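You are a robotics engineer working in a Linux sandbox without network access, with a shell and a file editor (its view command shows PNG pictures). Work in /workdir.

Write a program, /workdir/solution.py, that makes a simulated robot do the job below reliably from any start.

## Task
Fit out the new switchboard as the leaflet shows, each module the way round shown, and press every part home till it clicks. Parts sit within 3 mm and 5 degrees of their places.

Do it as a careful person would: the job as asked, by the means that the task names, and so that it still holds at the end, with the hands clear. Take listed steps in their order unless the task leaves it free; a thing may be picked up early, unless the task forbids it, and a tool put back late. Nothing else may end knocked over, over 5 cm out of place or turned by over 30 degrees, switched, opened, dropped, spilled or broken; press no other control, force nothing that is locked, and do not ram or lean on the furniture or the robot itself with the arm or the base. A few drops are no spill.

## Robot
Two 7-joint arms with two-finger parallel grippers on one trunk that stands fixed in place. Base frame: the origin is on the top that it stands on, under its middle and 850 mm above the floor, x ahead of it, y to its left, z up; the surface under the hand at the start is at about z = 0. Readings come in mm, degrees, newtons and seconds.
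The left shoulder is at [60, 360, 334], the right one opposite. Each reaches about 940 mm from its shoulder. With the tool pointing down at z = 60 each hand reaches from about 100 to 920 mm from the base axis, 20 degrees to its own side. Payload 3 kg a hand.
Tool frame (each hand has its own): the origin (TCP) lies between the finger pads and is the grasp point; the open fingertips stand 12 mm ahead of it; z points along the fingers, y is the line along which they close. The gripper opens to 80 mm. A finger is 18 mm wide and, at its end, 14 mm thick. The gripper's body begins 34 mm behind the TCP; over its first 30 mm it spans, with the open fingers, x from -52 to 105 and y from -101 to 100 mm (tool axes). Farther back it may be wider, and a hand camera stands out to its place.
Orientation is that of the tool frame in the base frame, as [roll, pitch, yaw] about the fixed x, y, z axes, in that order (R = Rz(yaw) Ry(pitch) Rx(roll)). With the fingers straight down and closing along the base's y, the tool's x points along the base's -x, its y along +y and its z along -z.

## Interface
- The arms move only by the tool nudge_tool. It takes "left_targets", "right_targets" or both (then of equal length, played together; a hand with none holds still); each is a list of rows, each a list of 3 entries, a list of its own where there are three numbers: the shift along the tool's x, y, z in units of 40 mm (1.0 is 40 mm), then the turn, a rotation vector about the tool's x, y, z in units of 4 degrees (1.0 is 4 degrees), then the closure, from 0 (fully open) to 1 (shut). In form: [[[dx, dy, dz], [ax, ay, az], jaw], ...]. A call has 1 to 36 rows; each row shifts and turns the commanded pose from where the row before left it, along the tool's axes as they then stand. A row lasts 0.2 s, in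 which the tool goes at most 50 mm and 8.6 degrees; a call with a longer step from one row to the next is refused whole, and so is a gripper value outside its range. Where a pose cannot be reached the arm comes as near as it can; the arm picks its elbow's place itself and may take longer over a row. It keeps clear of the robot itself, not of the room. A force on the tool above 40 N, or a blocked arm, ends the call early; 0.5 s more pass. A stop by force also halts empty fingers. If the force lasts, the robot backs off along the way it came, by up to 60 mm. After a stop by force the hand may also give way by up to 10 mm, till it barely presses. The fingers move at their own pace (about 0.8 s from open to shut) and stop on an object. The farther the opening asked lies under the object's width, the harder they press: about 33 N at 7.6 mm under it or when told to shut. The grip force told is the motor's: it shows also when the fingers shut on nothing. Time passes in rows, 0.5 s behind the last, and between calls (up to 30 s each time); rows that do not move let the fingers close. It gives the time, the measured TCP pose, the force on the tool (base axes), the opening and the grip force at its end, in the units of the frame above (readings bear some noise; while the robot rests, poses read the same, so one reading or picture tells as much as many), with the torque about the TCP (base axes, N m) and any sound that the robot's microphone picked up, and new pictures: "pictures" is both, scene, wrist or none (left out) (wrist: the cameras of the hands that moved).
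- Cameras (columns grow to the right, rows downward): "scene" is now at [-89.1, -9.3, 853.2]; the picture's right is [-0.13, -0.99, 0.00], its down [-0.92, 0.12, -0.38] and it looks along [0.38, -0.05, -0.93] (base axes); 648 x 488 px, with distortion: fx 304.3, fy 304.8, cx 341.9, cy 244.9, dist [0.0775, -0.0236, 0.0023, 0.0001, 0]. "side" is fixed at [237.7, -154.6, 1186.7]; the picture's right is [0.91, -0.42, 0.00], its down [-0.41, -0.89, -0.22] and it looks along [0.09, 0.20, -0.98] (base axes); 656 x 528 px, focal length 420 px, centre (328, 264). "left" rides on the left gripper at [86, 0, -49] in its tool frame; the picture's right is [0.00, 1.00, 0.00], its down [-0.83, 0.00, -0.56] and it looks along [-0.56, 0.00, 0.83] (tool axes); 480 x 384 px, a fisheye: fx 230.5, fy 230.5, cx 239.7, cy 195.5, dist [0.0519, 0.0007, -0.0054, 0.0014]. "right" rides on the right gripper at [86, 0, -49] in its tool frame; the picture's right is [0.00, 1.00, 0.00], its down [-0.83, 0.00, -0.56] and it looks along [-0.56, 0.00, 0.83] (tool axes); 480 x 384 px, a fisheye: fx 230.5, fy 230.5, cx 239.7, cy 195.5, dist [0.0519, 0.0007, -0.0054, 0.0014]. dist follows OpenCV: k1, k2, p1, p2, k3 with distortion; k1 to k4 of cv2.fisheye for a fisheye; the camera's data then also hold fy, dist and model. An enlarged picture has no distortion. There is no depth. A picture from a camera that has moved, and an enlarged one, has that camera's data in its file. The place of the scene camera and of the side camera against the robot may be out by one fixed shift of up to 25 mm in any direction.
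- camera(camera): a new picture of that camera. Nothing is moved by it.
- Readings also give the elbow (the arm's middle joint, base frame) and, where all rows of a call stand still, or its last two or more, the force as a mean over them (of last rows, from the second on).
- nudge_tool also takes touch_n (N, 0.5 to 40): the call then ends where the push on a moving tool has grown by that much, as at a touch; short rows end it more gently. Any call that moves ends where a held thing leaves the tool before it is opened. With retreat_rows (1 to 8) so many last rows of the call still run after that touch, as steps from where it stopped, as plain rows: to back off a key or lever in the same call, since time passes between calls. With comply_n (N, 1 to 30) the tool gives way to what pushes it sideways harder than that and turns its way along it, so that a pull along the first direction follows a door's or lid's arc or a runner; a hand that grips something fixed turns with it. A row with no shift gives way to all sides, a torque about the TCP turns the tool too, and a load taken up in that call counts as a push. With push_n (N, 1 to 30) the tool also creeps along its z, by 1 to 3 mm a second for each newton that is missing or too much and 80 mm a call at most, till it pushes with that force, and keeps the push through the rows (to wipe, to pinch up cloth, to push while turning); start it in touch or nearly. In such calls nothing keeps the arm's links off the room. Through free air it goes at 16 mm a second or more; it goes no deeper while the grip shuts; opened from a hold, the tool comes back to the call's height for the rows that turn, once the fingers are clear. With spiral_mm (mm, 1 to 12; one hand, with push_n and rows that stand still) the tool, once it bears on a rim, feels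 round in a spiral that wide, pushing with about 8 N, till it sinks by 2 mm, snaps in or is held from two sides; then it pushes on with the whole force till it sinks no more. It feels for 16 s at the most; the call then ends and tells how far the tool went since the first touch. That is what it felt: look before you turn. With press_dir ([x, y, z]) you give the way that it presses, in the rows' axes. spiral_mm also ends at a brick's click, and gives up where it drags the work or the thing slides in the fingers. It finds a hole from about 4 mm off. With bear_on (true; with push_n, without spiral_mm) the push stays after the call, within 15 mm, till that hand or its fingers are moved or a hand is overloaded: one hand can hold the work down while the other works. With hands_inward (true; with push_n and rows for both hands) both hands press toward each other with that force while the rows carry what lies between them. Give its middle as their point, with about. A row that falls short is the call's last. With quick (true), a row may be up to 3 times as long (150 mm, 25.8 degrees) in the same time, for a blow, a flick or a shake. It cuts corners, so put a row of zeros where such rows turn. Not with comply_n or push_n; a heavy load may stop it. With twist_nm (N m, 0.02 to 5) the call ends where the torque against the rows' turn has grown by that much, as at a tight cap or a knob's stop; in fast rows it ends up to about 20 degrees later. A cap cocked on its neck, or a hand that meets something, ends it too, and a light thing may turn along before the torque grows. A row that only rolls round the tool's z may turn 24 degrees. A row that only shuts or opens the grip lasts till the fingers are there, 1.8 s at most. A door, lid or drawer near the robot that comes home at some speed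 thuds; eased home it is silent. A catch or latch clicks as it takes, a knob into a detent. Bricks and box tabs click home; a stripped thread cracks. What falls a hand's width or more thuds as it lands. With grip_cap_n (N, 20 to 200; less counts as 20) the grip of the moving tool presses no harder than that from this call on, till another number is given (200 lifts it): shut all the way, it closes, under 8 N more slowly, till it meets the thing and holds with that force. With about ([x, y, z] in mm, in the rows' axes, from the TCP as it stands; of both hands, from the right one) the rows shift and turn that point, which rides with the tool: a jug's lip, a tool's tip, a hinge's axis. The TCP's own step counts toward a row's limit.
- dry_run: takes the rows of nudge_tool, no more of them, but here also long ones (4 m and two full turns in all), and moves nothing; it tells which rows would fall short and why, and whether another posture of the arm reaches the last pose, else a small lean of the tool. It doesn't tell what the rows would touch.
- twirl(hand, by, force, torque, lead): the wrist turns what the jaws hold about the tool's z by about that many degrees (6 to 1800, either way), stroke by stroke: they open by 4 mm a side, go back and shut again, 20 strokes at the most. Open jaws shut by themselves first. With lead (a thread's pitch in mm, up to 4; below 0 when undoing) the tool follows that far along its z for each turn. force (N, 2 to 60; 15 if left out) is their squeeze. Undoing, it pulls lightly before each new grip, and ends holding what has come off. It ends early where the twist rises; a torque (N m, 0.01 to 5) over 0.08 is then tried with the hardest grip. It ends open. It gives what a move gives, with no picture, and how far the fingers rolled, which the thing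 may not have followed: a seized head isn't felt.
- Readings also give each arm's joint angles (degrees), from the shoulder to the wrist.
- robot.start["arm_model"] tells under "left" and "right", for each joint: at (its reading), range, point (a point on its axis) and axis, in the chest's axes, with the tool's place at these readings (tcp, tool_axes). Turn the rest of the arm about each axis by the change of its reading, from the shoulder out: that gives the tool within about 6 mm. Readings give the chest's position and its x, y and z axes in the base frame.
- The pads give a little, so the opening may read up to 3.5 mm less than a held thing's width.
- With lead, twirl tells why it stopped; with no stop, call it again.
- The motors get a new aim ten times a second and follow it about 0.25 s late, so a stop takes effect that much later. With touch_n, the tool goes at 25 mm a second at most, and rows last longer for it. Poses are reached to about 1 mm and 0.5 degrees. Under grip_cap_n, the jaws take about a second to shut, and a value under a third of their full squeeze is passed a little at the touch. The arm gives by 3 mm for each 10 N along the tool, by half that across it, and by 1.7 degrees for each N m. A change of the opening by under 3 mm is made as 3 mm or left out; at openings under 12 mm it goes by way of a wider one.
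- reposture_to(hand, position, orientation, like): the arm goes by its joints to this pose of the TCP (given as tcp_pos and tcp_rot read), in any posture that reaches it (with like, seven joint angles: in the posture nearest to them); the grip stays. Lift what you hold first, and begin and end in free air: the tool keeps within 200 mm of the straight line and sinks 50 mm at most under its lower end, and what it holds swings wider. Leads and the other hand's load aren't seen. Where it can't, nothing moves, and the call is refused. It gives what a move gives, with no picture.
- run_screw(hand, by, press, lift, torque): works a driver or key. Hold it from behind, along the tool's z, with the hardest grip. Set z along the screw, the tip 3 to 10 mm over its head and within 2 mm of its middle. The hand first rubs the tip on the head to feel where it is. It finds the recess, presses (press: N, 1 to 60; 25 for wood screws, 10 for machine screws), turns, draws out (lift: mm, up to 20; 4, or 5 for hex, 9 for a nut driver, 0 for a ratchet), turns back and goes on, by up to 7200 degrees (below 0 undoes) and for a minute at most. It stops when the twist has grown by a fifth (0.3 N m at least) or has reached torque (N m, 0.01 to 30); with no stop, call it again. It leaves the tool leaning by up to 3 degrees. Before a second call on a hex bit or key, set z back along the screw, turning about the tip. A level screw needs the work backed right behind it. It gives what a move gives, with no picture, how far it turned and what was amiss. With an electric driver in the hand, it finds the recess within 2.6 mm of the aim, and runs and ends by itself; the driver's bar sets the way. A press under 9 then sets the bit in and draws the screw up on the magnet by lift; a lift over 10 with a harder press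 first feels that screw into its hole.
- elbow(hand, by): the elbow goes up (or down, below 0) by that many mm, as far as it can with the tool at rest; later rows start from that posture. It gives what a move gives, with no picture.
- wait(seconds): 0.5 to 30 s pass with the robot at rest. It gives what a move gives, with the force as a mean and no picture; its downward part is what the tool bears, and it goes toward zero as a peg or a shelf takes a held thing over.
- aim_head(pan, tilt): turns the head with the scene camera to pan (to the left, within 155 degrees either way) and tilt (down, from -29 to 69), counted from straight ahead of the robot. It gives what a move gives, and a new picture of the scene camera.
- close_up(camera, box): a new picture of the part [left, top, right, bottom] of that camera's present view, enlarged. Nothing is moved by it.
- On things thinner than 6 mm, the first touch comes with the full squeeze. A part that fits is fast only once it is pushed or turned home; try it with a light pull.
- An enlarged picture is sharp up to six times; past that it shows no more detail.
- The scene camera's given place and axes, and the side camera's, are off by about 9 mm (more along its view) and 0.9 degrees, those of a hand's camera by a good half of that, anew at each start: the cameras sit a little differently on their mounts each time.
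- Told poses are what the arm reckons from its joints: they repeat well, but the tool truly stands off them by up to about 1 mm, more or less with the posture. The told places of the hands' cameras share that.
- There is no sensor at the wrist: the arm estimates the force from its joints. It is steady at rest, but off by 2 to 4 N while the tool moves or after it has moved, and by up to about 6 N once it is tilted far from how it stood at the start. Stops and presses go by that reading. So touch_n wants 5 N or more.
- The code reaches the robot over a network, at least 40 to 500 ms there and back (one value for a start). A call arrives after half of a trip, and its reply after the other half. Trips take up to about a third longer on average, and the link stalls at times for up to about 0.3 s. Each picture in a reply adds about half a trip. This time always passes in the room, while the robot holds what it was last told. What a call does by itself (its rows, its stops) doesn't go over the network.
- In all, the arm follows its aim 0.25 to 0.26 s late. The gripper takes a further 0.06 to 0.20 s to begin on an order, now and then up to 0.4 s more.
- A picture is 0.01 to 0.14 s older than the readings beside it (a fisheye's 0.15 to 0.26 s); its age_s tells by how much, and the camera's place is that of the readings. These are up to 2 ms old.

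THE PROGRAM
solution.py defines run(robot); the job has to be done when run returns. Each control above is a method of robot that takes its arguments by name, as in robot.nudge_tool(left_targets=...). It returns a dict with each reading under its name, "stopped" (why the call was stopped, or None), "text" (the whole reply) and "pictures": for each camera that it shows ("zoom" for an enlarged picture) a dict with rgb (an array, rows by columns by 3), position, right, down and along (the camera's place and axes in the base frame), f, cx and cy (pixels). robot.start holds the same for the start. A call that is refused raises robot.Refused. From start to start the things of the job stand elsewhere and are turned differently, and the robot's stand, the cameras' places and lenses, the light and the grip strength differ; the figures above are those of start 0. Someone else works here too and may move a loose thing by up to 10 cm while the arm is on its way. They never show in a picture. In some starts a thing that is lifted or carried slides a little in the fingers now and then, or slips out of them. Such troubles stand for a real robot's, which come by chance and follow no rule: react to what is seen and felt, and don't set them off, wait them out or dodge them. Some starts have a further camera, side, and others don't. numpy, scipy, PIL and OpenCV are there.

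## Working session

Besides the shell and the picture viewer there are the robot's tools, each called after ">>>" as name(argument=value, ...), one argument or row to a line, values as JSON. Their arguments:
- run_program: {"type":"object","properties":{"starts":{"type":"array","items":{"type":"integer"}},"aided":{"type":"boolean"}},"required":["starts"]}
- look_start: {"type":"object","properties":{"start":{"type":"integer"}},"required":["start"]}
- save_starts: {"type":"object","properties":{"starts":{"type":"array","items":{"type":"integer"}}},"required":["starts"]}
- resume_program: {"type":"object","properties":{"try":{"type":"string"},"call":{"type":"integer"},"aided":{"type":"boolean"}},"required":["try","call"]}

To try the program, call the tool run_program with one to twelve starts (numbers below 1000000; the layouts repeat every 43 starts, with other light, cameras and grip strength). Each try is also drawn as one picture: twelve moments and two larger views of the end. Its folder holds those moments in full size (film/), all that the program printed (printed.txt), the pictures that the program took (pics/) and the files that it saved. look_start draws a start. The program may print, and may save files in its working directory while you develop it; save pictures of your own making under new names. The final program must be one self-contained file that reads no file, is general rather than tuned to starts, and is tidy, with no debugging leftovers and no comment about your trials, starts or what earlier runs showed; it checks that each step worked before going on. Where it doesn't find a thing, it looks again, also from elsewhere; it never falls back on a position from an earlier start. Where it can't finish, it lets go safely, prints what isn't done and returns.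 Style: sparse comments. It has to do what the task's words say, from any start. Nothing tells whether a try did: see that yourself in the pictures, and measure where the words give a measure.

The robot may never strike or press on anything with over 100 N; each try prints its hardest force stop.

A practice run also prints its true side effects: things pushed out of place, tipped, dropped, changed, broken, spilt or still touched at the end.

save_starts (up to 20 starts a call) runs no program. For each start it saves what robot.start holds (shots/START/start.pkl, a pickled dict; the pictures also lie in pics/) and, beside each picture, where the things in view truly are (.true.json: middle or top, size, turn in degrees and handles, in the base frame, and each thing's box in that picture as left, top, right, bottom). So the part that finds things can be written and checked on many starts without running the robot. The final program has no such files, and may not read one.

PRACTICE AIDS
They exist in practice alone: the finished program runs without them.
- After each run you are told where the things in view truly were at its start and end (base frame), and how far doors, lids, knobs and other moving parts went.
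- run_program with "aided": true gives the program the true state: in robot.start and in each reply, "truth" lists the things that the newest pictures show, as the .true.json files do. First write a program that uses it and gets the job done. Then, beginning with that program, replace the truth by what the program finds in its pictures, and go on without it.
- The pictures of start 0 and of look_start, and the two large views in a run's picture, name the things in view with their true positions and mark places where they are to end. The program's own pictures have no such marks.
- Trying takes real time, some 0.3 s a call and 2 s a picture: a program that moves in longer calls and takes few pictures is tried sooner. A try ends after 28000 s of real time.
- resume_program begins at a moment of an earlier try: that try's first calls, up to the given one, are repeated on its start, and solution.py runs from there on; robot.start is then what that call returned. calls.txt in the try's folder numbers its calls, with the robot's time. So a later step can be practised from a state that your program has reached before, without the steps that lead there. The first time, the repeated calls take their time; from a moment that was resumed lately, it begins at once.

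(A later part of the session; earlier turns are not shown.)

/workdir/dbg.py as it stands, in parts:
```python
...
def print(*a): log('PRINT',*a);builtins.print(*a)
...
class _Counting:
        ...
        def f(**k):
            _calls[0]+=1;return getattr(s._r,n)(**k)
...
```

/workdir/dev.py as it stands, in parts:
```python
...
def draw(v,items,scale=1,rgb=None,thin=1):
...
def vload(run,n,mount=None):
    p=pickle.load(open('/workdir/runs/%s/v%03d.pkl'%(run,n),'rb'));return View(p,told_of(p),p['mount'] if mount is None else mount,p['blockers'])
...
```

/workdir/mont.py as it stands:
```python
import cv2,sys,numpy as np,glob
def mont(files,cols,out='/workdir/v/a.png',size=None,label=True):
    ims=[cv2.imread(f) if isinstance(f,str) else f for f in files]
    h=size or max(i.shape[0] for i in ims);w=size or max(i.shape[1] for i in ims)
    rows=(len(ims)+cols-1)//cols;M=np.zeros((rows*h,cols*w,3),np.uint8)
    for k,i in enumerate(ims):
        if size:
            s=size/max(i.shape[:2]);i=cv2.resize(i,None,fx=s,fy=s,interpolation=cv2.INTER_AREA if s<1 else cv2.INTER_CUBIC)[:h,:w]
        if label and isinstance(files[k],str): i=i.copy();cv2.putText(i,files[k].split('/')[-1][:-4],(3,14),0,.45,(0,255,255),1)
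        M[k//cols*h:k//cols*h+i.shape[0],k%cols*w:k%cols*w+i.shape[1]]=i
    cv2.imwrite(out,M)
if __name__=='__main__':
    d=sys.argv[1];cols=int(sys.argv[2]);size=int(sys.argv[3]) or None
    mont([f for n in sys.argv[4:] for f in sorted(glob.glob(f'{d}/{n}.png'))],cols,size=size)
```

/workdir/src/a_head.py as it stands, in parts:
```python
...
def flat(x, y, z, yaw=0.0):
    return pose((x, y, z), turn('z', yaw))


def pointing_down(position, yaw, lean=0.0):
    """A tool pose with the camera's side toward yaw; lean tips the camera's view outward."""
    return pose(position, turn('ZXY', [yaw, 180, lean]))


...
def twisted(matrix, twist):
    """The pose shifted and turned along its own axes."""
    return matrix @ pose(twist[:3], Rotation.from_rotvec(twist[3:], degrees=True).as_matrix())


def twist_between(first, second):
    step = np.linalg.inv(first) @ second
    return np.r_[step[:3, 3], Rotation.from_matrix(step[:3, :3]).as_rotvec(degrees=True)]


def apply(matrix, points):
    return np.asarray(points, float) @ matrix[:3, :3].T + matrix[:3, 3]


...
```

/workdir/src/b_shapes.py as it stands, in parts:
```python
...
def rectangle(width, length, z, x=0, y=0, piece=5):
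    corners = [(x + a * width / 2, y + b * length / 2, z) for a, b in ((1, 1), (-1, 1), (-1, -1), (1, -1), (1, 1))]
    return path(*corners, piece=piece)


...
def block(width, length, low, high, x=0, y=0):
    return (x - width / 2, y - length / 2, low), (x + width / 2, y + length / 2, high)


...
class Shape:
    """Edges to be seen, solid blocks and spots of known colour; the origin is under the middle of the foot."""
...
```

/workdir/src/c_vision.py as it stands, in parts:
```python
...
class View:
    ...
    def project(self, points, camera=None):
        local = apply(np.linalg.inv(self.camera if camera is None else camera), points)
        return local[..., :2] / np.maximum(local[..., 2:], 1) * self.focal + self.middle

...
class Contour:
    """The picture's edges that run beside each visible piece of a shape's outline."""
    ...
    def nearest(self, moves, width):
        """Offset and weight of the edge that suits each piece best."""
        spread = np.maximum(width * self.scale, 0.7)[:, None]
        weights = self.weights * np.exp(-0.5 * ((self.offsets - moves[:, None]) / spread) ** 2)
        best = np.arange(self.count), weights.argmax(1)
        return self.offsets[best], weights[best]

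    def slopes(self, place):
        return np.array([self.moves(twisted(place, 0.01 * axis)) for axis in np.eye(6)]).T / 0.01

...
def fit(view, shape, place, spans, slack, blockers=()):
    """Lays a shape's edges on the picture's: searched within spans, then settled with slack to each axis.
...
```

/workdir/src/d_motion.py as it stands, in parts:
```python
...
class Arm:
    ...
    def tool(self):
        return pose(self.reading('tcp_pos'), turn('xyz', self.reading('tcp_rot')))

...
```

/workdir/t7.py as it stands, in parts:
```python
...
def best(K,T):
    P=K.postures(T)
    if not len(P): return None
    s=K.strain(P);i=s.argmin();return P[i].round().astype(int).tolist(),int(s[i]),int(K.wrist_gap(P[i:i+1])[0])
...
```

View /workdir/v/a.png

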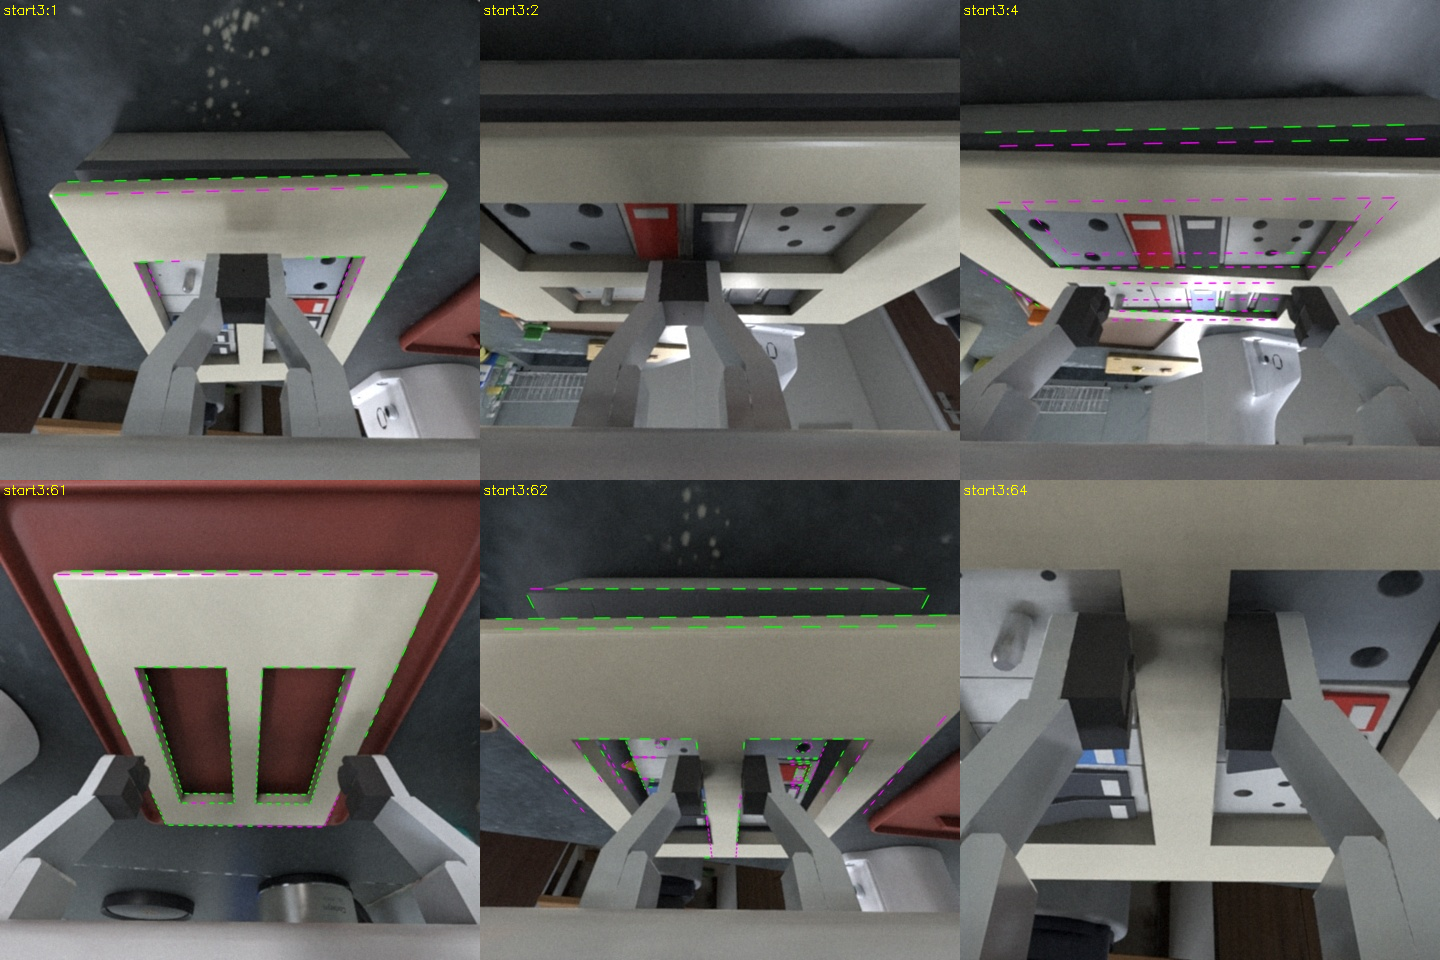

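```bash
cd /workdir && cat > t14.py <<'EOF'
from dev import *
def covershape(p):
    L,W,zt,L0,W0,zb,wl,y0,y1=p
    edges=rectangle(L,W,zt,piece=10)+rectangle(L0,W0,zb,piece=10)
    for z in (0,8):
        for s in (1,-1): edges+=rectangle(wl,y1-y0,z,y=s*(y0+y1)/2,piece=8.2)
    blocks=[block(L,2*y0,0,8),*(block(L,W/2-y1,0,zt,y=s*(W/2+y1)/2) for s in (1,-1)),*(block(L/2-wl/2,W,0,zt,x=s*(L+wl)/4) for s in (1,-1)),
      *(block(wl+2,2,0,8,y=s*(y1+1)) for s in (1,-1)),*(block(2,2*y1,0,8,x=s*(wl/2+1)) for s in (1,-1))]
    return Shape(edges,blocks,[])
V=[vload('017_start8',k) for k in (58,59,60,61,62,63,64)]+[vload('017_start27',k) for k in (57,58,59)]+[vload('017_start3',61)]
P=[flat(313.6,-393.8,16,90.2)]*7+[flat(300.6,-499,16,95)]*3+[flat(287.3,-334,16,100.3)]
p=np.array([221.6,151.5,7.8,221.9,151.9,0.3,136,9,55.]);n=len(p)
for width in (1,.7,.5,.4,.3,.3):
    S=covershape(p);A=[];b=[];dS=[];sup=[]
    for j in range(n):
        q=p.copy();q[j]+=.01;dS.append((covershape(q).edges.mean(1)-S.edges.mean(1))/.01)
    for k,v in enumerate(V):
        T=P[k];c=Contour(v,S,T,3*width);o,w=c.nearest(np.zeros(c.count),width);sup.append((c.nearest(np.zeros(c.count),.45)[1]**2).mean())
        J=np.zeros((c.count,n+6*len(V)));f=lambda Q:((v.project(Q)-c.pixels)*c.normals).sum(1)
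        for j in range(n): J[:,j]=f(apply(T,c.points+.01*dS[j][c.shown]))/.01
        J[:,n+6*k:n+6*k+6]=c.slopes(T);A.append(J*w[:,None]/2);b.append(o*w/2)
    pr=np.r_[[.1]*n,[.01,.01,2,3,3,.01]*len(V)];cur=np.r_[np.zeros(n),np.concatenate([[0,0,T[2,3]-16,np.degrees(T[2,1]),-np.degrees(T[2,0]),0] for T in P])]
    d=np.linalg.lstsq(np.vstack(A+[np.diag(pr)]),np.concatenate(b+[-pr*cur]),rcond=None)[0]
    p+=d[:n];P=[twisted(T,d[n+6*k:n+6*k+6]) for k,T in enumerate(P)];print(p,np.round(sup,2))
print([T[:3,3].round(1).tolist() for T in P])
S=covershape(p);ims=[draw(V[0],[(S,P[0])]),draw(V[8],[(S,P[8])])]
for run,k in (('017_start3',62),('017_start3',63),('017_start8',69),('017_start27',60)):
    v=vload(run,k);tool=v.blockers[0][0];best=None
    for x in (45,-45):
        h=tool@np.linalg.inv(pointing_down((x,0,15),0));hh,b=fit(v,S,h,[3,0,4,0,4,0],[3,1,3,1,5,1]);hh,b=fit(v,S,hh,[1,1,1,0,1,0],[3,1,3,1,5,1])
        if best is None or b.mean()>best[0]: best=b.mean(),x,twist_between(h,hh),hh
    print(run,k,*best[:3]);ims.append(draw(v,[(S,best[3])]))
cv2.imwrite('v/a.png',np.vstack([np.hstack(ims[:3]),np.hstack(ims[3:])]))
EOF
python3 t14.py
```

```text
[222.01 151.34   7.42 221.62 151.9    1.12 136.11   8.95  55.16] [0.64 0.73 0.78 0.77 0.69 0.74 0.78 0.69 0.53 0.76 0.72]
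[222.08 151.4    7.38 221.62 151.9    1.12 136.11   8.95  55.17] [0.97 0.97 0.94 0.97 0.97 0.97 0.97 0.86 0.95 0.88 0.85]
[222.09 151.39   7.38 221.62 151.9    1.12 136.12   8.95  55.17] [0.97 0.97 0.94 0.97 0.97 0.97 0.96 0.86 0.95 0.88 0.83]
[222.08 151.36   7.4  221.62 151.9    1.12 136.13   8.95  55.17] [0.97 0.97 0.94 0.97 0.97 0.97 0.96 0.86 0.95 0.88 0.84]
[222.08 151.32   7.43 221.62 151.9    1.12 136.13   8.95  55.17] [0.97 0.97 0.94 0.97 0.97 0.97 0.96 0.86 0.95 0.88 0.85]
[222.1  151.29   7.44 221.62 151.9    1.12 136.13   8.95  55.17] [0.97 0.97 0.93 0.97 0.97 0.97 0.96 0.86 0.95 0.88 0.86]
[[313.9, -393.7, 16.0], [313.4, -393.8, 16.0], [313.6, -394.2, 16.0], [313.7, -394.0, 16.0], [313.3, -394.0, 16.1], [313.7, -393.7, 16.1], [313.6, -393.7, 15.9], [300.4, -498.8, 15.9], [301.1, -499.0, 15.9], [300.5, -499.2, 15.8], [287.1, -333.0, 16.4]]
017_start3 62 0.828982105343943 45 [-0.46  0.1  -4.83  0.03 -4.56  0.61]
017_start3 63 0.7999784567473559 45 [-0.59  0.07 -4.84  0.05 -4.47  0.67]
017_start8 69 0.8222180372236018 45 [-0.7   0.82  0.4   0.02  0.14 -0.  ]
017_start27 60 0.9016153426047309 45 [-0.24  0.77  0.41  0.09  0.05 -0.18]
```

View /workdir/v/a.png

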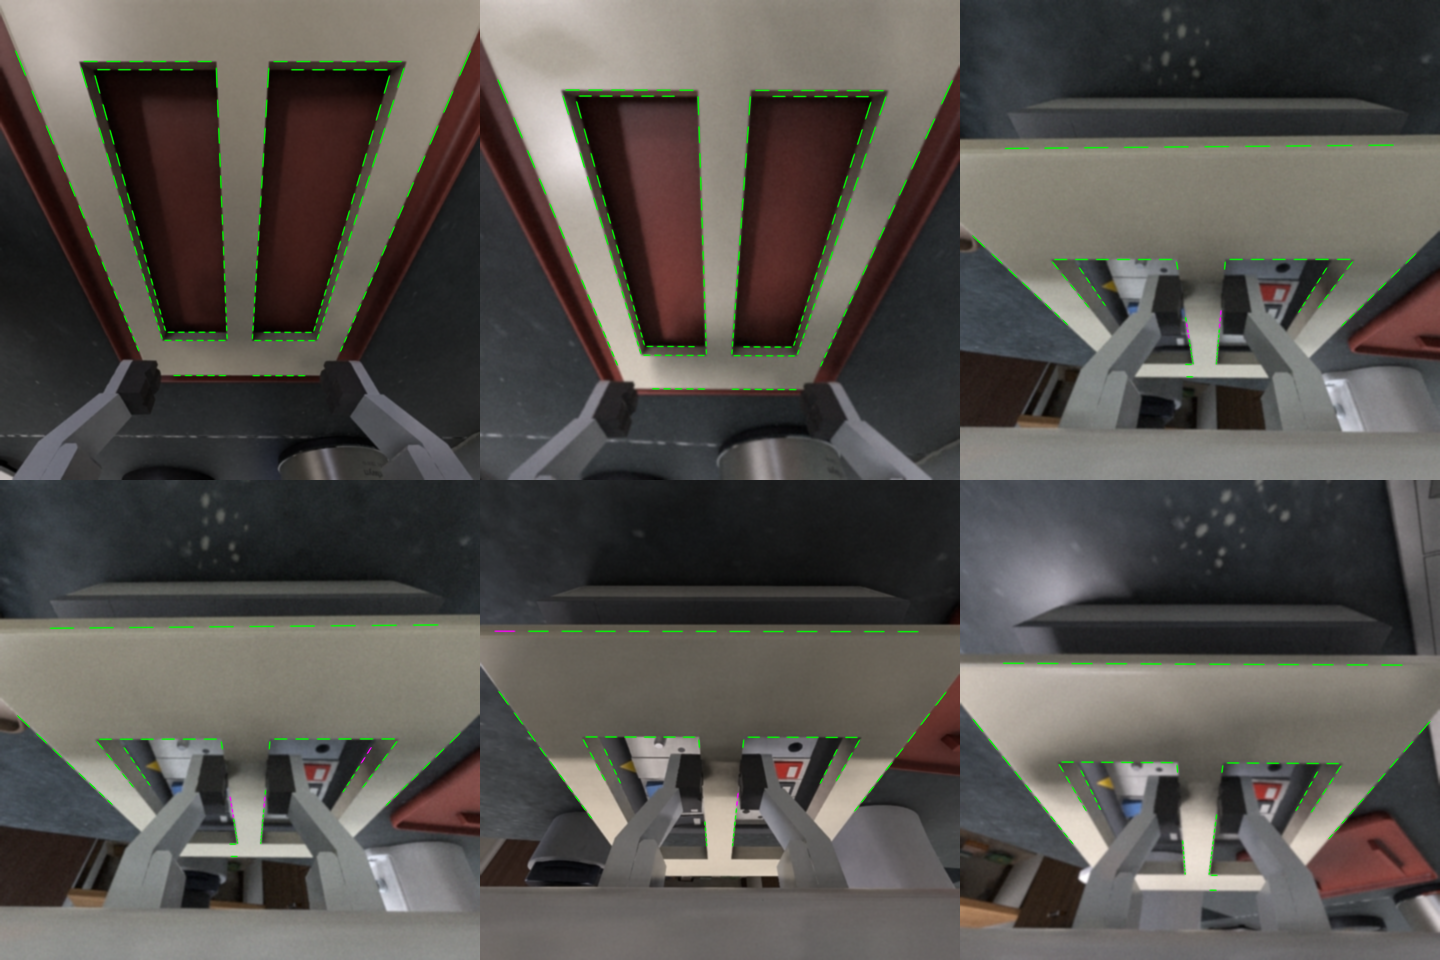

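```bash
cd /workdir && ls && cat build.sh && cat src/a_head.py src/b_shapes.py
```

```text
__pycache__
ba.py
ba2.py
ba3.py
build.sh
cal0.py
dbg.py
dev.py
e1.py
e2.py
e3.py
e4.py
e5.py
e6.py
geo0.py
k1.npy
kin.py
lib0.py
m2.py
mont.py
mounts.pk
pics
runs
shots
solution.py
src
start0
t10.py
t11.py
t12.py
t13.py
t14.py
t2.py
t3.py
t4.py
t5.py
t6.py
t7.py
t8.py
t9.py
t_plan.py
truth.py
v
vis0.py
#!/bin/bash
cd /workdir; cat src/a_head.py src/b_shapes.py src/c_vision.py src/d_motion.py "$@" > solution.py; python3 -m py_compile solution.py
"""Fit out the modular switchboard: modules, cover plate, fan knob, safety caps.

Lengths are in mm, angles in degrees, poses are 4 x 4 matrices in the base frame.
"""
from dataclasses import dataclass

import cv2
import numpy as np
from scipy.optimize import least_squares
from scipy.spatial.distance import cdist
from scipy.spatial.transform import Rotation


# ---------------------------------------------------------------- poses

def turn(axes, angles):
    return Rotation.from_euler(axes, angles, degrees=True).as_matrix()


def pose(position=(0, 0, 0), rotation=np.eye(3)):
    matrix = np.eye(4)
    matrix[:3, :3], matrix[:3, 3] = rotation, position
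    return matrix


def flat(x, y, z, yaw=0.0):
    return pose((x, y, z), turn('z', yaw))


def pointing_down(position, yaw, lean=0.0):
    """A tool pose with the camera's side toward yaw; lean tips the camera's view outward."""
    return pose(position, turn('ZXY', [yaw, 180, lean]))


def shifted(matrix, by):
    return pose(matrix[:3, 3] + by, matrix[:3, :3])


def twisted(matrix, twist):
    """The pose shifted and turned along its own axes."""
    return matrix @ pose(twist[:3], Rotation.from_rotvec(twist[3:], degrees=True).as_matrix())


def twist_between(first, second):
    step = np.linalg.inv(first) @ second
    return np.r_[step[:3, 3], Rotation.from_matrix(step[:3, :3]).as_rotvec(degrees=True)]


def apply(matrix, points):
    return np.asarray(points, float) @ matrix[:3, :3].T + matrix[:3, 3]


def yaw_of(matrix):
    return np.degrees(np.arctan2(matrix[1, 0], matrix[0, 0]))


def wrap(angle, period=360):
    return (angle + period / 2) % period - period / 2


def norm(vectors):
    return np.linalg.norm(vectors, axis=-1)


def apart(first, second):
    return norm(first[:2, 3] - second[:2, 3])


# ---------------------------------------------------------------- the parts, each in its own frame

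def path(*corners, piece=5):
    """A polyline cut into short pieces."""
    pieces = []
    for start, end in zip(corners, corners[1:]):
        points = np.linspace(start, end, int(np.ceil(norm(np.subtract(end, start)) / piece)) + 1)
        pieces += zip(points, points[1:])
    return pieces


def rectangle(width, length, z, x=0, y=0, piece=5):
    corners = [(x + a * width / 2, y + b * length / 2, z) for a, b in ((1, 1), (-1, 1), (-1, -1), (1, -1), (1, 1))]
    return path(*corners, piece=piece)


def circle(diameter, z, x=0, y=0):
    angles = np.linspace(0, 2 * np.pi, max(8, int(diameter * 0.8)), endpoint=False)
    out = np.c_[np.cos(angles), np.sin(angles), 0 * angles] * diameter / 2
    along = np.c_[-out[:, 1], out[:, 0], 0 * angles] * angles[1] * 0.4
    return list(zip(out + (x, y, z) - along, out + (x, y, z) + along))


def uprights(width, length, low, high):
    return [piece for a in (-1, 1) for b in (-1, 1)
            for piece in path((a * width / 2, b * length / 2, low), (a * width / 2, b * length / 2, high))]


def block(width, length, low, high, x=0, y=0):
    return (x - width / 2, y - length / 2, low), (x + width / 2, y + length / 2, high)


def drum(diameter, low, high):
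    return [block(diameter * np.cos(a), diameter * np.sin(a), low, high) for a in np.radians([15, 35, 55, 75])]


class Shape:
    """Edges to be seen, solid blocks and spots of known colour; the origin is under the middle of the foot."""

    def __init__(self, edges, blocks, spots, lookalikes=(0,)):
        self.edges = np.array(edges, float)
        self.blocks = np.array(blocks, float)
        self.solids = self.blocks + [[0.15], [-0.15]]
        self.spots = np.array([place for place, _ in spots], float)
        self.colours = np.array([colour for _, colour in spots], float)
        self.lookalikes = lookalikes
        self.radius = norm(self.edges).max()
        self.top = self.blocks[:, 1, 2].max()


WHITE, GREY, BLACK, HOLE = (210, 208, 206), (178, 183, 196), (70, 71, 76), (52, 51, 51)
BLUE, RED, GREEN, ORANGE = (96, 138, 195), (198, 58, 45), (90, 166, 82), (222, 133, 58)
SLATE, YELLOW, CREAM = (93, 92, 96), (205, 175, 63), (180, 168, 145)
FACE, QUARTERS = 33, (0, 90, 180, 270)


def module(width, colour, edges=(), blocks=(), spots=(), lookalikes=QUARTERS):
    body = width - 2.4, 39.8
    edges = [*rectangle(width, 44, FACE), *rectangle(width, 44, 24), *uprights(width, 44, 24, FACE),
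             *rectangle(*body, 3), *uprights(*body, 3, 23), *edges]
    rim = [((x * (width / 2 - 4), y * 19.7, FACE), colour) for x in (-1, 1) for y in (-1, 1)]
    return Shape(edges, [block(width, 44, 24, FACE), block(*body, 1.5, 24), *blocks], [*rim, *spots], lookalikes)


def rocker(colour):
    def sloped(points):
        return np.add(points, np.array(points)[..., 1:2] * [0, 0, 0.077] + [0, 0, 35.55])

    edges = [*sloped(rectangle(16.8, 35.3, 0) + rectangle(11, 5.5, 0.2, y=-12.7)), *rectangle(16.8, 35.3, FACE)]
    spots = [*((sloped((x, y, 0.2)), colour) for x in (-3, 3) for y in (0, 12.7)),
             *((sloped((x, -12.7, 0.2)), WHITE) for x in (-2, 2))]
    return module(21.7, WHITE, edges, [block(16.8, 35.3, FACE, 34.2), block(16.8, 5, FACE, 36.5, y=15.1)], spots, (0, 180))


def holed(colour, holes, edges=(), blocks=()):
    """A wide module with round marks; what the marks' quarter turns would cover is plain."""
    centres = np.array([(x, y, FACE) for _, x, y in holes])
    plain = [point for angle in QUARTERS[1:] for point in centres @ turn('z', angle) if norm(centres - point).min() > 6.5]
    spots = [*((point, HOLE) for point, (size, _, _) in zip(centres, holes) if size > 2.5),
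             *((point, colour) for point in plain)]
    rims = [piece for size, x, y in holes for piece in circle(size, FACE, x, y)]
    return module(44.2, colour, [*rims, *edges], blocks, spots)


def cap(colour):
    edges = [*circle(39.9, 9), *circle(39.9, 11), *circle(38.1, 12.3), *rectangle(13.5, 22.6, 26.2, piece=4),
             *rectangle(13.6, 23.9, 12.3, piece=4), *uprights(14, 23.1, 13.3, 25.2)]
    spots = [*(((0, y, 26.2), colour) for y in (-7, 0, 7)), *(((x, 0, 12.3), colour) for x in (-14, 14))]
    return Shape(edges, [*drum(39.9, 9, 11), *drum(38.1, 11, 12.3), block(13.5, 22.6, 12.3, 26.2)], spots)


def case():
    edges = rectangle(222, 152, 36, piece=10) + path((-10.4, 56.8, 36), (10.4, 56.8, 36), (0, 71.2, 36), (-10.4, 56.8, 36))
    for y, walls in ((32, (-67.5, -45, -22.5, 0, 22.5, 67.5)), (-32, (-67.5, -22.5, 0, 22.5, 67.5))):
        for left, right in zip(walls, walls[1:]):
            edges += rectangle(right - left - 2.2, 41, 36, (left + right) / 2, y, piece=7)
    spots = [*(((x, 61, 36), YELLOW) for x in (-2, 0, 2)),
             *(((x, y, 36), SLATE) for x, y in ((0, -61), (-30, 61), (30, 61), (0, 0)))]
    return Shape(edges, [block(222, 152, 0, 36)], spots, (0, 180))


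def cover():
    edges = [piece for z in (0, 8) for piece in rectangle(221.6, 151.5, z, piece=10)
             + rectangle(136, 46, z, y=32, piece=8) + rectangle(136, 46, z, y=-32, piece=8)]
    blocks = [block(221.6, 18, 0, 8), *(block(221.6, 20.75, 0, 8, y=side * 65.4) for side in (1, -1)),
              *(block(42.8, 151.5, 0, 8, x=side * 89.4) for side in (1, -1))]
    return Shape(edges, blocks, [((x, y, 8), CREAM) for x in (-85, -40, 40, 85) for y in (-65, 0, 65)])


SHAPES = {
    'case': case(),
    'cover plate': cover(),
    'black rocker': rocker(BLACK),
    'blue bell push': rocker(BLUE),
    'red lamp rocker': rocker(RED),
    'blank module': module(21.7, WHITE, spots=[((0, y, FACE), WHITE) for y in (-12, -6, 0, 6, 12)], lookalikes=(0,)),
    'fan regulator': holed(WHITE, [(1.5 + 0.68 * i, *turn('z', -60 * i)[:2, 1] * 17.3) for i in range(5)],
                           circle(4, 42.4), drum(6, FACE, 42.3)),
    'white outlet': holed(WHITE, [(5.9, 0, 11.3), (5.9, -9.5, -10.7), (5.9, 9.5, -10.7), (4.2, -8.4, -0.9), (4.2, 8.4, -0.9)]),
    'grey outlet': holed(GREY, [(8.3, 0, 14.4), (8.3, -12.7, -11.1), (8.3, 12.7, -11.1)]),
    'knob': Shape(circle(24.6, 16) + circle(25.6, 0.4), drum(24.6, 0, 16),
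                  [((x, y, 16), BLACK) for x in (-5, 5) for y in (-5, 5)]),
    'green cap': cap(GREEN),
    'orange cap': cap(ORANGE),
}

TRAY_FLOOR = 4
RESTING_HEIGHT = {'case': 0, 'cover plate': 16}
SMALL_PARTS = [kind for kind in SHAPES if kind not in RESTING_HEIGHT]


def assembly(parts):
    """The case with the parts that sit in it, as one shape."""
    parts = [(SHAPES[kind], place) for kind, place in [('case', np.eye(4)), *parts]]
    return Shape(np.vstack([apply(place, shape.edges) for shape, place in parts]),
                 np.vstack([apply(place, shape.blocks) for shape, place in parts]),
                 [spot for shape, place in parts for spot in zip(apply(place, shape.spots), shape.colours)], (0, 180))
```

```bash
cd /workdir && cat src/c_vision.py
```

```text
# ---------------------------------------------------------------- vision

FAIR = 0.33


class View:
    """An enlarged (pinhole) picture of a hand camera, with what is known to block its sight."""

    def __init__(self, picture, told, mount, blockers):
        self.told, self.camera = told, twisted(told, mount)
        self.focal, self.middle = picture['f'], np.array([picture['cx'], picture['cy']])
        self.image = cv2.GaussianBlur(np.asarray(picture['rgb'], np.float32), (0, 0), 0.8)
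        self.size = np.array(self.image.shape[1::-1])
        self.blockers, self.maps = blockers, {}

    def project(self, points, camera=None):
        local = apply(np.linalg.inv(self.camera if camera is None else camera), points)
        return local[..., :2] / np.maximum(local[..., 2:], 1) * self.focal + self.middle

    def on_level(self, pixels, z):
        rays = np.c_[(pixels - self.middle) / self.focal, np.ones(len(pixels))] @ self.camera[:3, :3].T
        return self.camera[:3, 3] + rays * (z - self.camera[2, 3]) / np.minimum(rays[:, 2:], -0.2)

    def sample(self, pixels):
        return cv2.remap(self.image, pixels.astype(np.float32), None, cv2.INTER_LINEAR,
                         borderMode=cv2.BORDER_REPLICATE)

    def shows(self, points, blockers=()):
        pixels = self.project(points)
        shown = ((pixels > 3) & (pixels < self.size - 4)).all(-1)
        for place, boxes in [*self.blockers, *blockers]:
            back = np.linalg.inv(place)
            start = apply(back, points)[:, None]
            way = apply(back, self.camera[:3, 3]) - start + 1e-9
            low, high = (boxes[:, 0] - start) / way, (boxes[:, 1] - start) / way
            enters, leaves = np.minimum(low, high).max(-1), np.maximum(low, high).min(-1)
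            shown &= ~(np.maximum(enters, 0) < np.minimum(leaves, 1)).any(1)
        return shown

    def edge_maps(self, z, corner, size, cell):
        """Seen from straight above at a level: how clearly an edge runs in each of eight directions."""
        key = z, *corner, *size, cell
        if key not in self.maps:
            fine = int(np.ceil(cell / 0.9))
            x, y = np.meshgrid(*(corner[i] + np.arange(size[i] * fine) * cell / fine for i in (0, 1)))
            pixels = self.project(np.dstack([x, y, np.full_like(x, z)]))
            above = cv2.GaussianBlur(self.sample(pixels), (0, 0), 0.8)
            inside = ((pixels > 2) & (pixels < self.size - 3)).all(-1)
            dx, dy = (cv2.Sobel(above, cv2.CV_32F, *order) / 4 for order in ((1, 0), (0, 1)))
            floor = 4 + 0.06 * above.mean(-1)
            maps = []
            for angle in np.arange(8) * np.pi / 8:
                across, along = (norm(dx * np.float32(np.cos(a)) + dy * np.float32(np.sin(a)))
                                 for a in (angle + np.pi / 2, angle))
                clear = np.maximum(across - 2 * along, 0)
                clear = np.where(inside, clear / (clear + floor), np.float32(0.2))
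                maps.append(cv2.dilate(clear, np.ones((fine + 1 | 1,) * 2))[::fine, ::fine].copy())
            self.maps[key] = maps
        return self.maps[key]


class Contour:
    """The picture's edges that run beside each visible piece of a shape's outline."""

    def __init__(self, view, shape, place, reach, blockers=()):
        blockers = [(place, shape.solids), *blockers]
        ends = apply(place, shape.edges)
        pixels = view.project(ends)
        along = pixels[:, 1] - pixels[:, 0]
        self.shown = (view.shows(ends[:, 0], blockers) & view.shows(ends[:, 1], blockers)
                      & (norm(along) > 1.5))
        self.view, self.count = view, int(self.shown.sum())
        if not self.count:
            return
        pixels, along = pixels[self.shown], along[self.shown]
        self.points = shape.edges[self.shown].mean(1)
        self.normals = along[:, ::-1] * [1, -1] / norm(along)[:, None]
        self.pixels = view.project(apply(place, self.points))
        self.scale = view.focal / apply(np.linalg.inv(view.camera) @ place, self.points)[:, 2]
        span = int(reach * self.scale.max()) + 4
        steps = np.arange(-span, span + 1)
        line = self.pixels[:, None] + steps[:, None] * self.normals[:, None]
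        profile = np.mean([view.sample(line + t * along[:, None]) for t in np.linspace(-0.4, 0.4, 7)], 0)
        slope = norm(profile[:, 2:] - profile[:, :-2])
        before, here, after = slope[:, :-2], slope[:, 1:-1], slope[:, 2:]
        peak = (here >= before) & (here > after)
        floor = 2.5 + 0.04 * profile[:, 2:-2].mean(-1)
        self.offsets = steps[2:-2] + peak * 0.5 * (before - after) / np.minimum(before - 2 * here + after, -1e-6)
        self.weights = peak * here ** 2 / (here ** 2 + floor ** 2)

    def moves(self, place, camera=None):
        """How far, in pixels, each piece lies from where the picture was read."""
        return ((self.view.project(apply(place, self.points), camera) - self.pixels) * self.normals).sum(-1)

    def nearest(self, moves, width):
        """Offset and weight of the edge that suits each piece best."""
        spread = np.maximum(width * self.scale, 0.7)[:, None]
        weights = self.weights * np.exp(-0.5 * ((self.offsets - moves[:, None]) / spread) ** 2)
        best = np.arange(self.count), weights.argmax(1)
        return self.offsets[best], weights[best]

    def slopes(self, place):
        return np.array([self.moves(twisted(place, 0.01 * axis)) for axis in np.eye(6)]).T / 0.01

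    def best_twist(self, place, spans, step):
        """Tries a grid of twists within the spans."""
        slopes = self.slopes(place)
        effect = np.percentile(np.abs(slopes) / self.scale[:, None], 90, axis=0)
        counts = np.floor(np.asarray(spans) * effect / step + 0.5).astype(int)
        twists = np.stack(np.meshgrid(*[np.linspace(-s, s, 2 * n + 1) if n else [0]
                                        for s, n in zip(spans, counts)]), -1).reshape(-1, 6)
        width = self.offsets.shape[1]
        spread = np.maximum(0.7 * step * self.scale, 1)[:, None, None]
        lags = np.arange(width)[:, None] - np.arange(width)
        table = (self.weights[:, None] * np.exp(-0.5 * (lags / spread) ** 2)).max(-1)
        index = np.clip(np.rint(twists @ slopes.T).astype(int) + width // 2, 0, width - 1)
        scores = table[np.arange(self.count), index].mean(1)
        scores -= 0.01 * norm(twists / np.maximum(spans, 1e-6))
        return twists[scores.argmax()]


def fit(view, shape, place, spans, slack, blockers=()):
    """Lays a shape's edges on the picture's: searched within spans, then settled with slack to each axis.

    Gives the pose and, for each visible piece of edge, how well the picture bears it out (0 to 1).
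    """
    reach = max(spans[:3]) * 1.3 + np.radians(max(spans[3:])) * shape.radius + 1
    contour = Contour(view, shape, place, reach, blockers)
    if contour.count < 8:
        return place, np.zeros(1)
    step = max(0.5, max(spans[:3]) / 8, 1 / contour.scale.mean())
    place = twisted(place, contour.best_twist(place, spans, step))
    stiffness = 1 / np.maximum(slack, 1e-4) ** 2
    total = np.zeros(6)
    for width in (step, 0.5, 0.3):
        contour = Contour(view, shape, place, 3 * width, blockers)
        if contour.count < 8:
            return place, np.zeros(1)
        slopes, twist = contour.slopes(place), np.zeros(6)
        for _ in range(6):
            offsets, weights = contour.nearest(slopes @ twist, width)
            weighed = slopes.T * weights / np.maximum(0.5 * contour.scale, 1) ** 2
            twist = np.linalg.solve(weighed @ slopes + np.diag(stiffness), weighed @ offsets - stiffness * total)
        place, total = twisted(place, twist), total + twist
    return place, contour.nearest(contour.moves(place), 0.45)[1] ** 2


def colour_misfit(view, shape, place):
    spots = apply(place, shape.spots)
    shown = view.shows(spots, [(place, shape.solids)])
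    if shown.sum() < len(spots) / 2:
        return 9.0
    seen, wanted = np.log(view.sample(view.project(spots[shown])[None])[0] + 15), np.log(shape.colours[shown] + 15)
    lighter = (seen - wanted).mean(1)
    tint = norm(seen - wanted - lighter[:, None]) / (0.15 + 0.35 * norm(wanted - wanted.mean(1, keepdims=True)))
    shade = (lighter - np.clip(np.median(lighter), -0.35, 0.25)) / 0.45
    misfit = np.minimum(tint ** 2 + np.minimum(shade ** 2, 4), 9)
    return max(misfit[(wanted == colour).all(1)].mean() for colour in wanted)


def likely_places(view, shape, base, window, count):
    """The best matches of a shape's upper edges, at any yaw, in a window (x, y, half width) of the counter."""
    edges = apply(base, shape.edges)
    middles, ways = edges.mean(1), edges[:, 1] - edges[:, 0]
    low, high = np.sort(apply(base, shape.blocks), axis=1).transpose(1, 0, 2)
    covered = ((middles[:, None] > low - 0.3) & (middles[:, None] < high + [0.3, 0.3, -1.5]))[..., :2].all(-1)
    upper = (np.abs(ways[:, 2]) < 0.3 * norm(ways)) & ~(covered & (middles[:, 2:] < high[:, 2] - 1.5)).any(1)
    middles, ways = middles[upper], ways[upper]
    cell, rim = (1.5, 27) if shape.radius < 70 else (3, 47)
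    size = int(2 * window[2] / cell)
    corner = np.subtract(window[:2], window[2] + rim * cell)
    maps = [view.edge_maps(2 * round(z / 2), corner, (size + 2 * rim,) * 2, cell) for z in middles[:, 2]]
    yaws = np.linspace(0, 360, 48 if shape.radius < 70 else 144, endpoint=False)
    scores = np.zeros((len(yaws), size, size), np.float32)
    for score, yaw in zip(scores, yaws):
        shifts = np.rint(middles @ turn('z', yaw).T / cell).astype(int) + rim
        directions = np.rint((np.degrees(np.arctan2(ways[:, 1], ways[:, 0])) + yaw) / 22.5).astype(int) % 8
        for level, (x, y, _), direction in zip(maps, shifts, directions):
            score += level[direction][y:y + size, x:x + size]
    best, places = scores.max(0) / len(middles), []
    while len(places) < count and best.max() > 0.3:
        y, x = np.unravel_index(best.argmax(), best.shape)
        places.append(flat(*corner + (np.array([x, y]) + rim) * cell, 0, yaws[scores[:, y, x].argmax()]) @ base)
        cv2.circle(best, (int(x), int(y)), 8, 0, -1)
    return places


@dataclass(eq=False)
class Sighting:
    kind: str
    place: np.ndarray
    support: float
    evidence: float


def judge(view, kind, shape, place, span):
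    """Fits a standing part near a place, in the likeliest of its lookalike turns."""
    sightings = []
    swing = 0 if kind == 'knob' else np.degrees(span / shape.radius * 2)
    for angle in shape.lookalikes:
        fitted, borne = fit(view, shape, place @ flat(0, 0, 0, angle), [span, span, 0, 0, 0, swing], [9, 9, 0, 0, 0, swing])
        misfit = colour_misfit(view, shape, fitted)
        sightings.append(Sighting(kind, fitted, borne.mean() - 0.06 * misfit, (borne - 0.4).sum() - 4 * misfit))
    return max(sightings, key=lambda sighting: sighting.evidence)


def recognise(view, shapes, window):
    """The parts of these shapes that stand in a window of the counter."""
    sightings, kept = [], []
    for kind, shape in shapes.items():
        base = flat(0, 0, RESTING_HEIGHT.get(kind, TRAY_FLOOR))
        wide = shape.radius > 70
        sightings += [judge(view, kind, shape, place, 4 if wide else 2.5)
                      for place in likely_places(view, shape, base, window, 2 if wide else 7)]
    for sighting in sorted(sightings, key=lambda sighting: -sighting.evidence):
        if sighting.support > FAIR and all(apart(sighting.place, other.place) > 20 for other in kept):
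            kept.append(sighting)
    return kept
```

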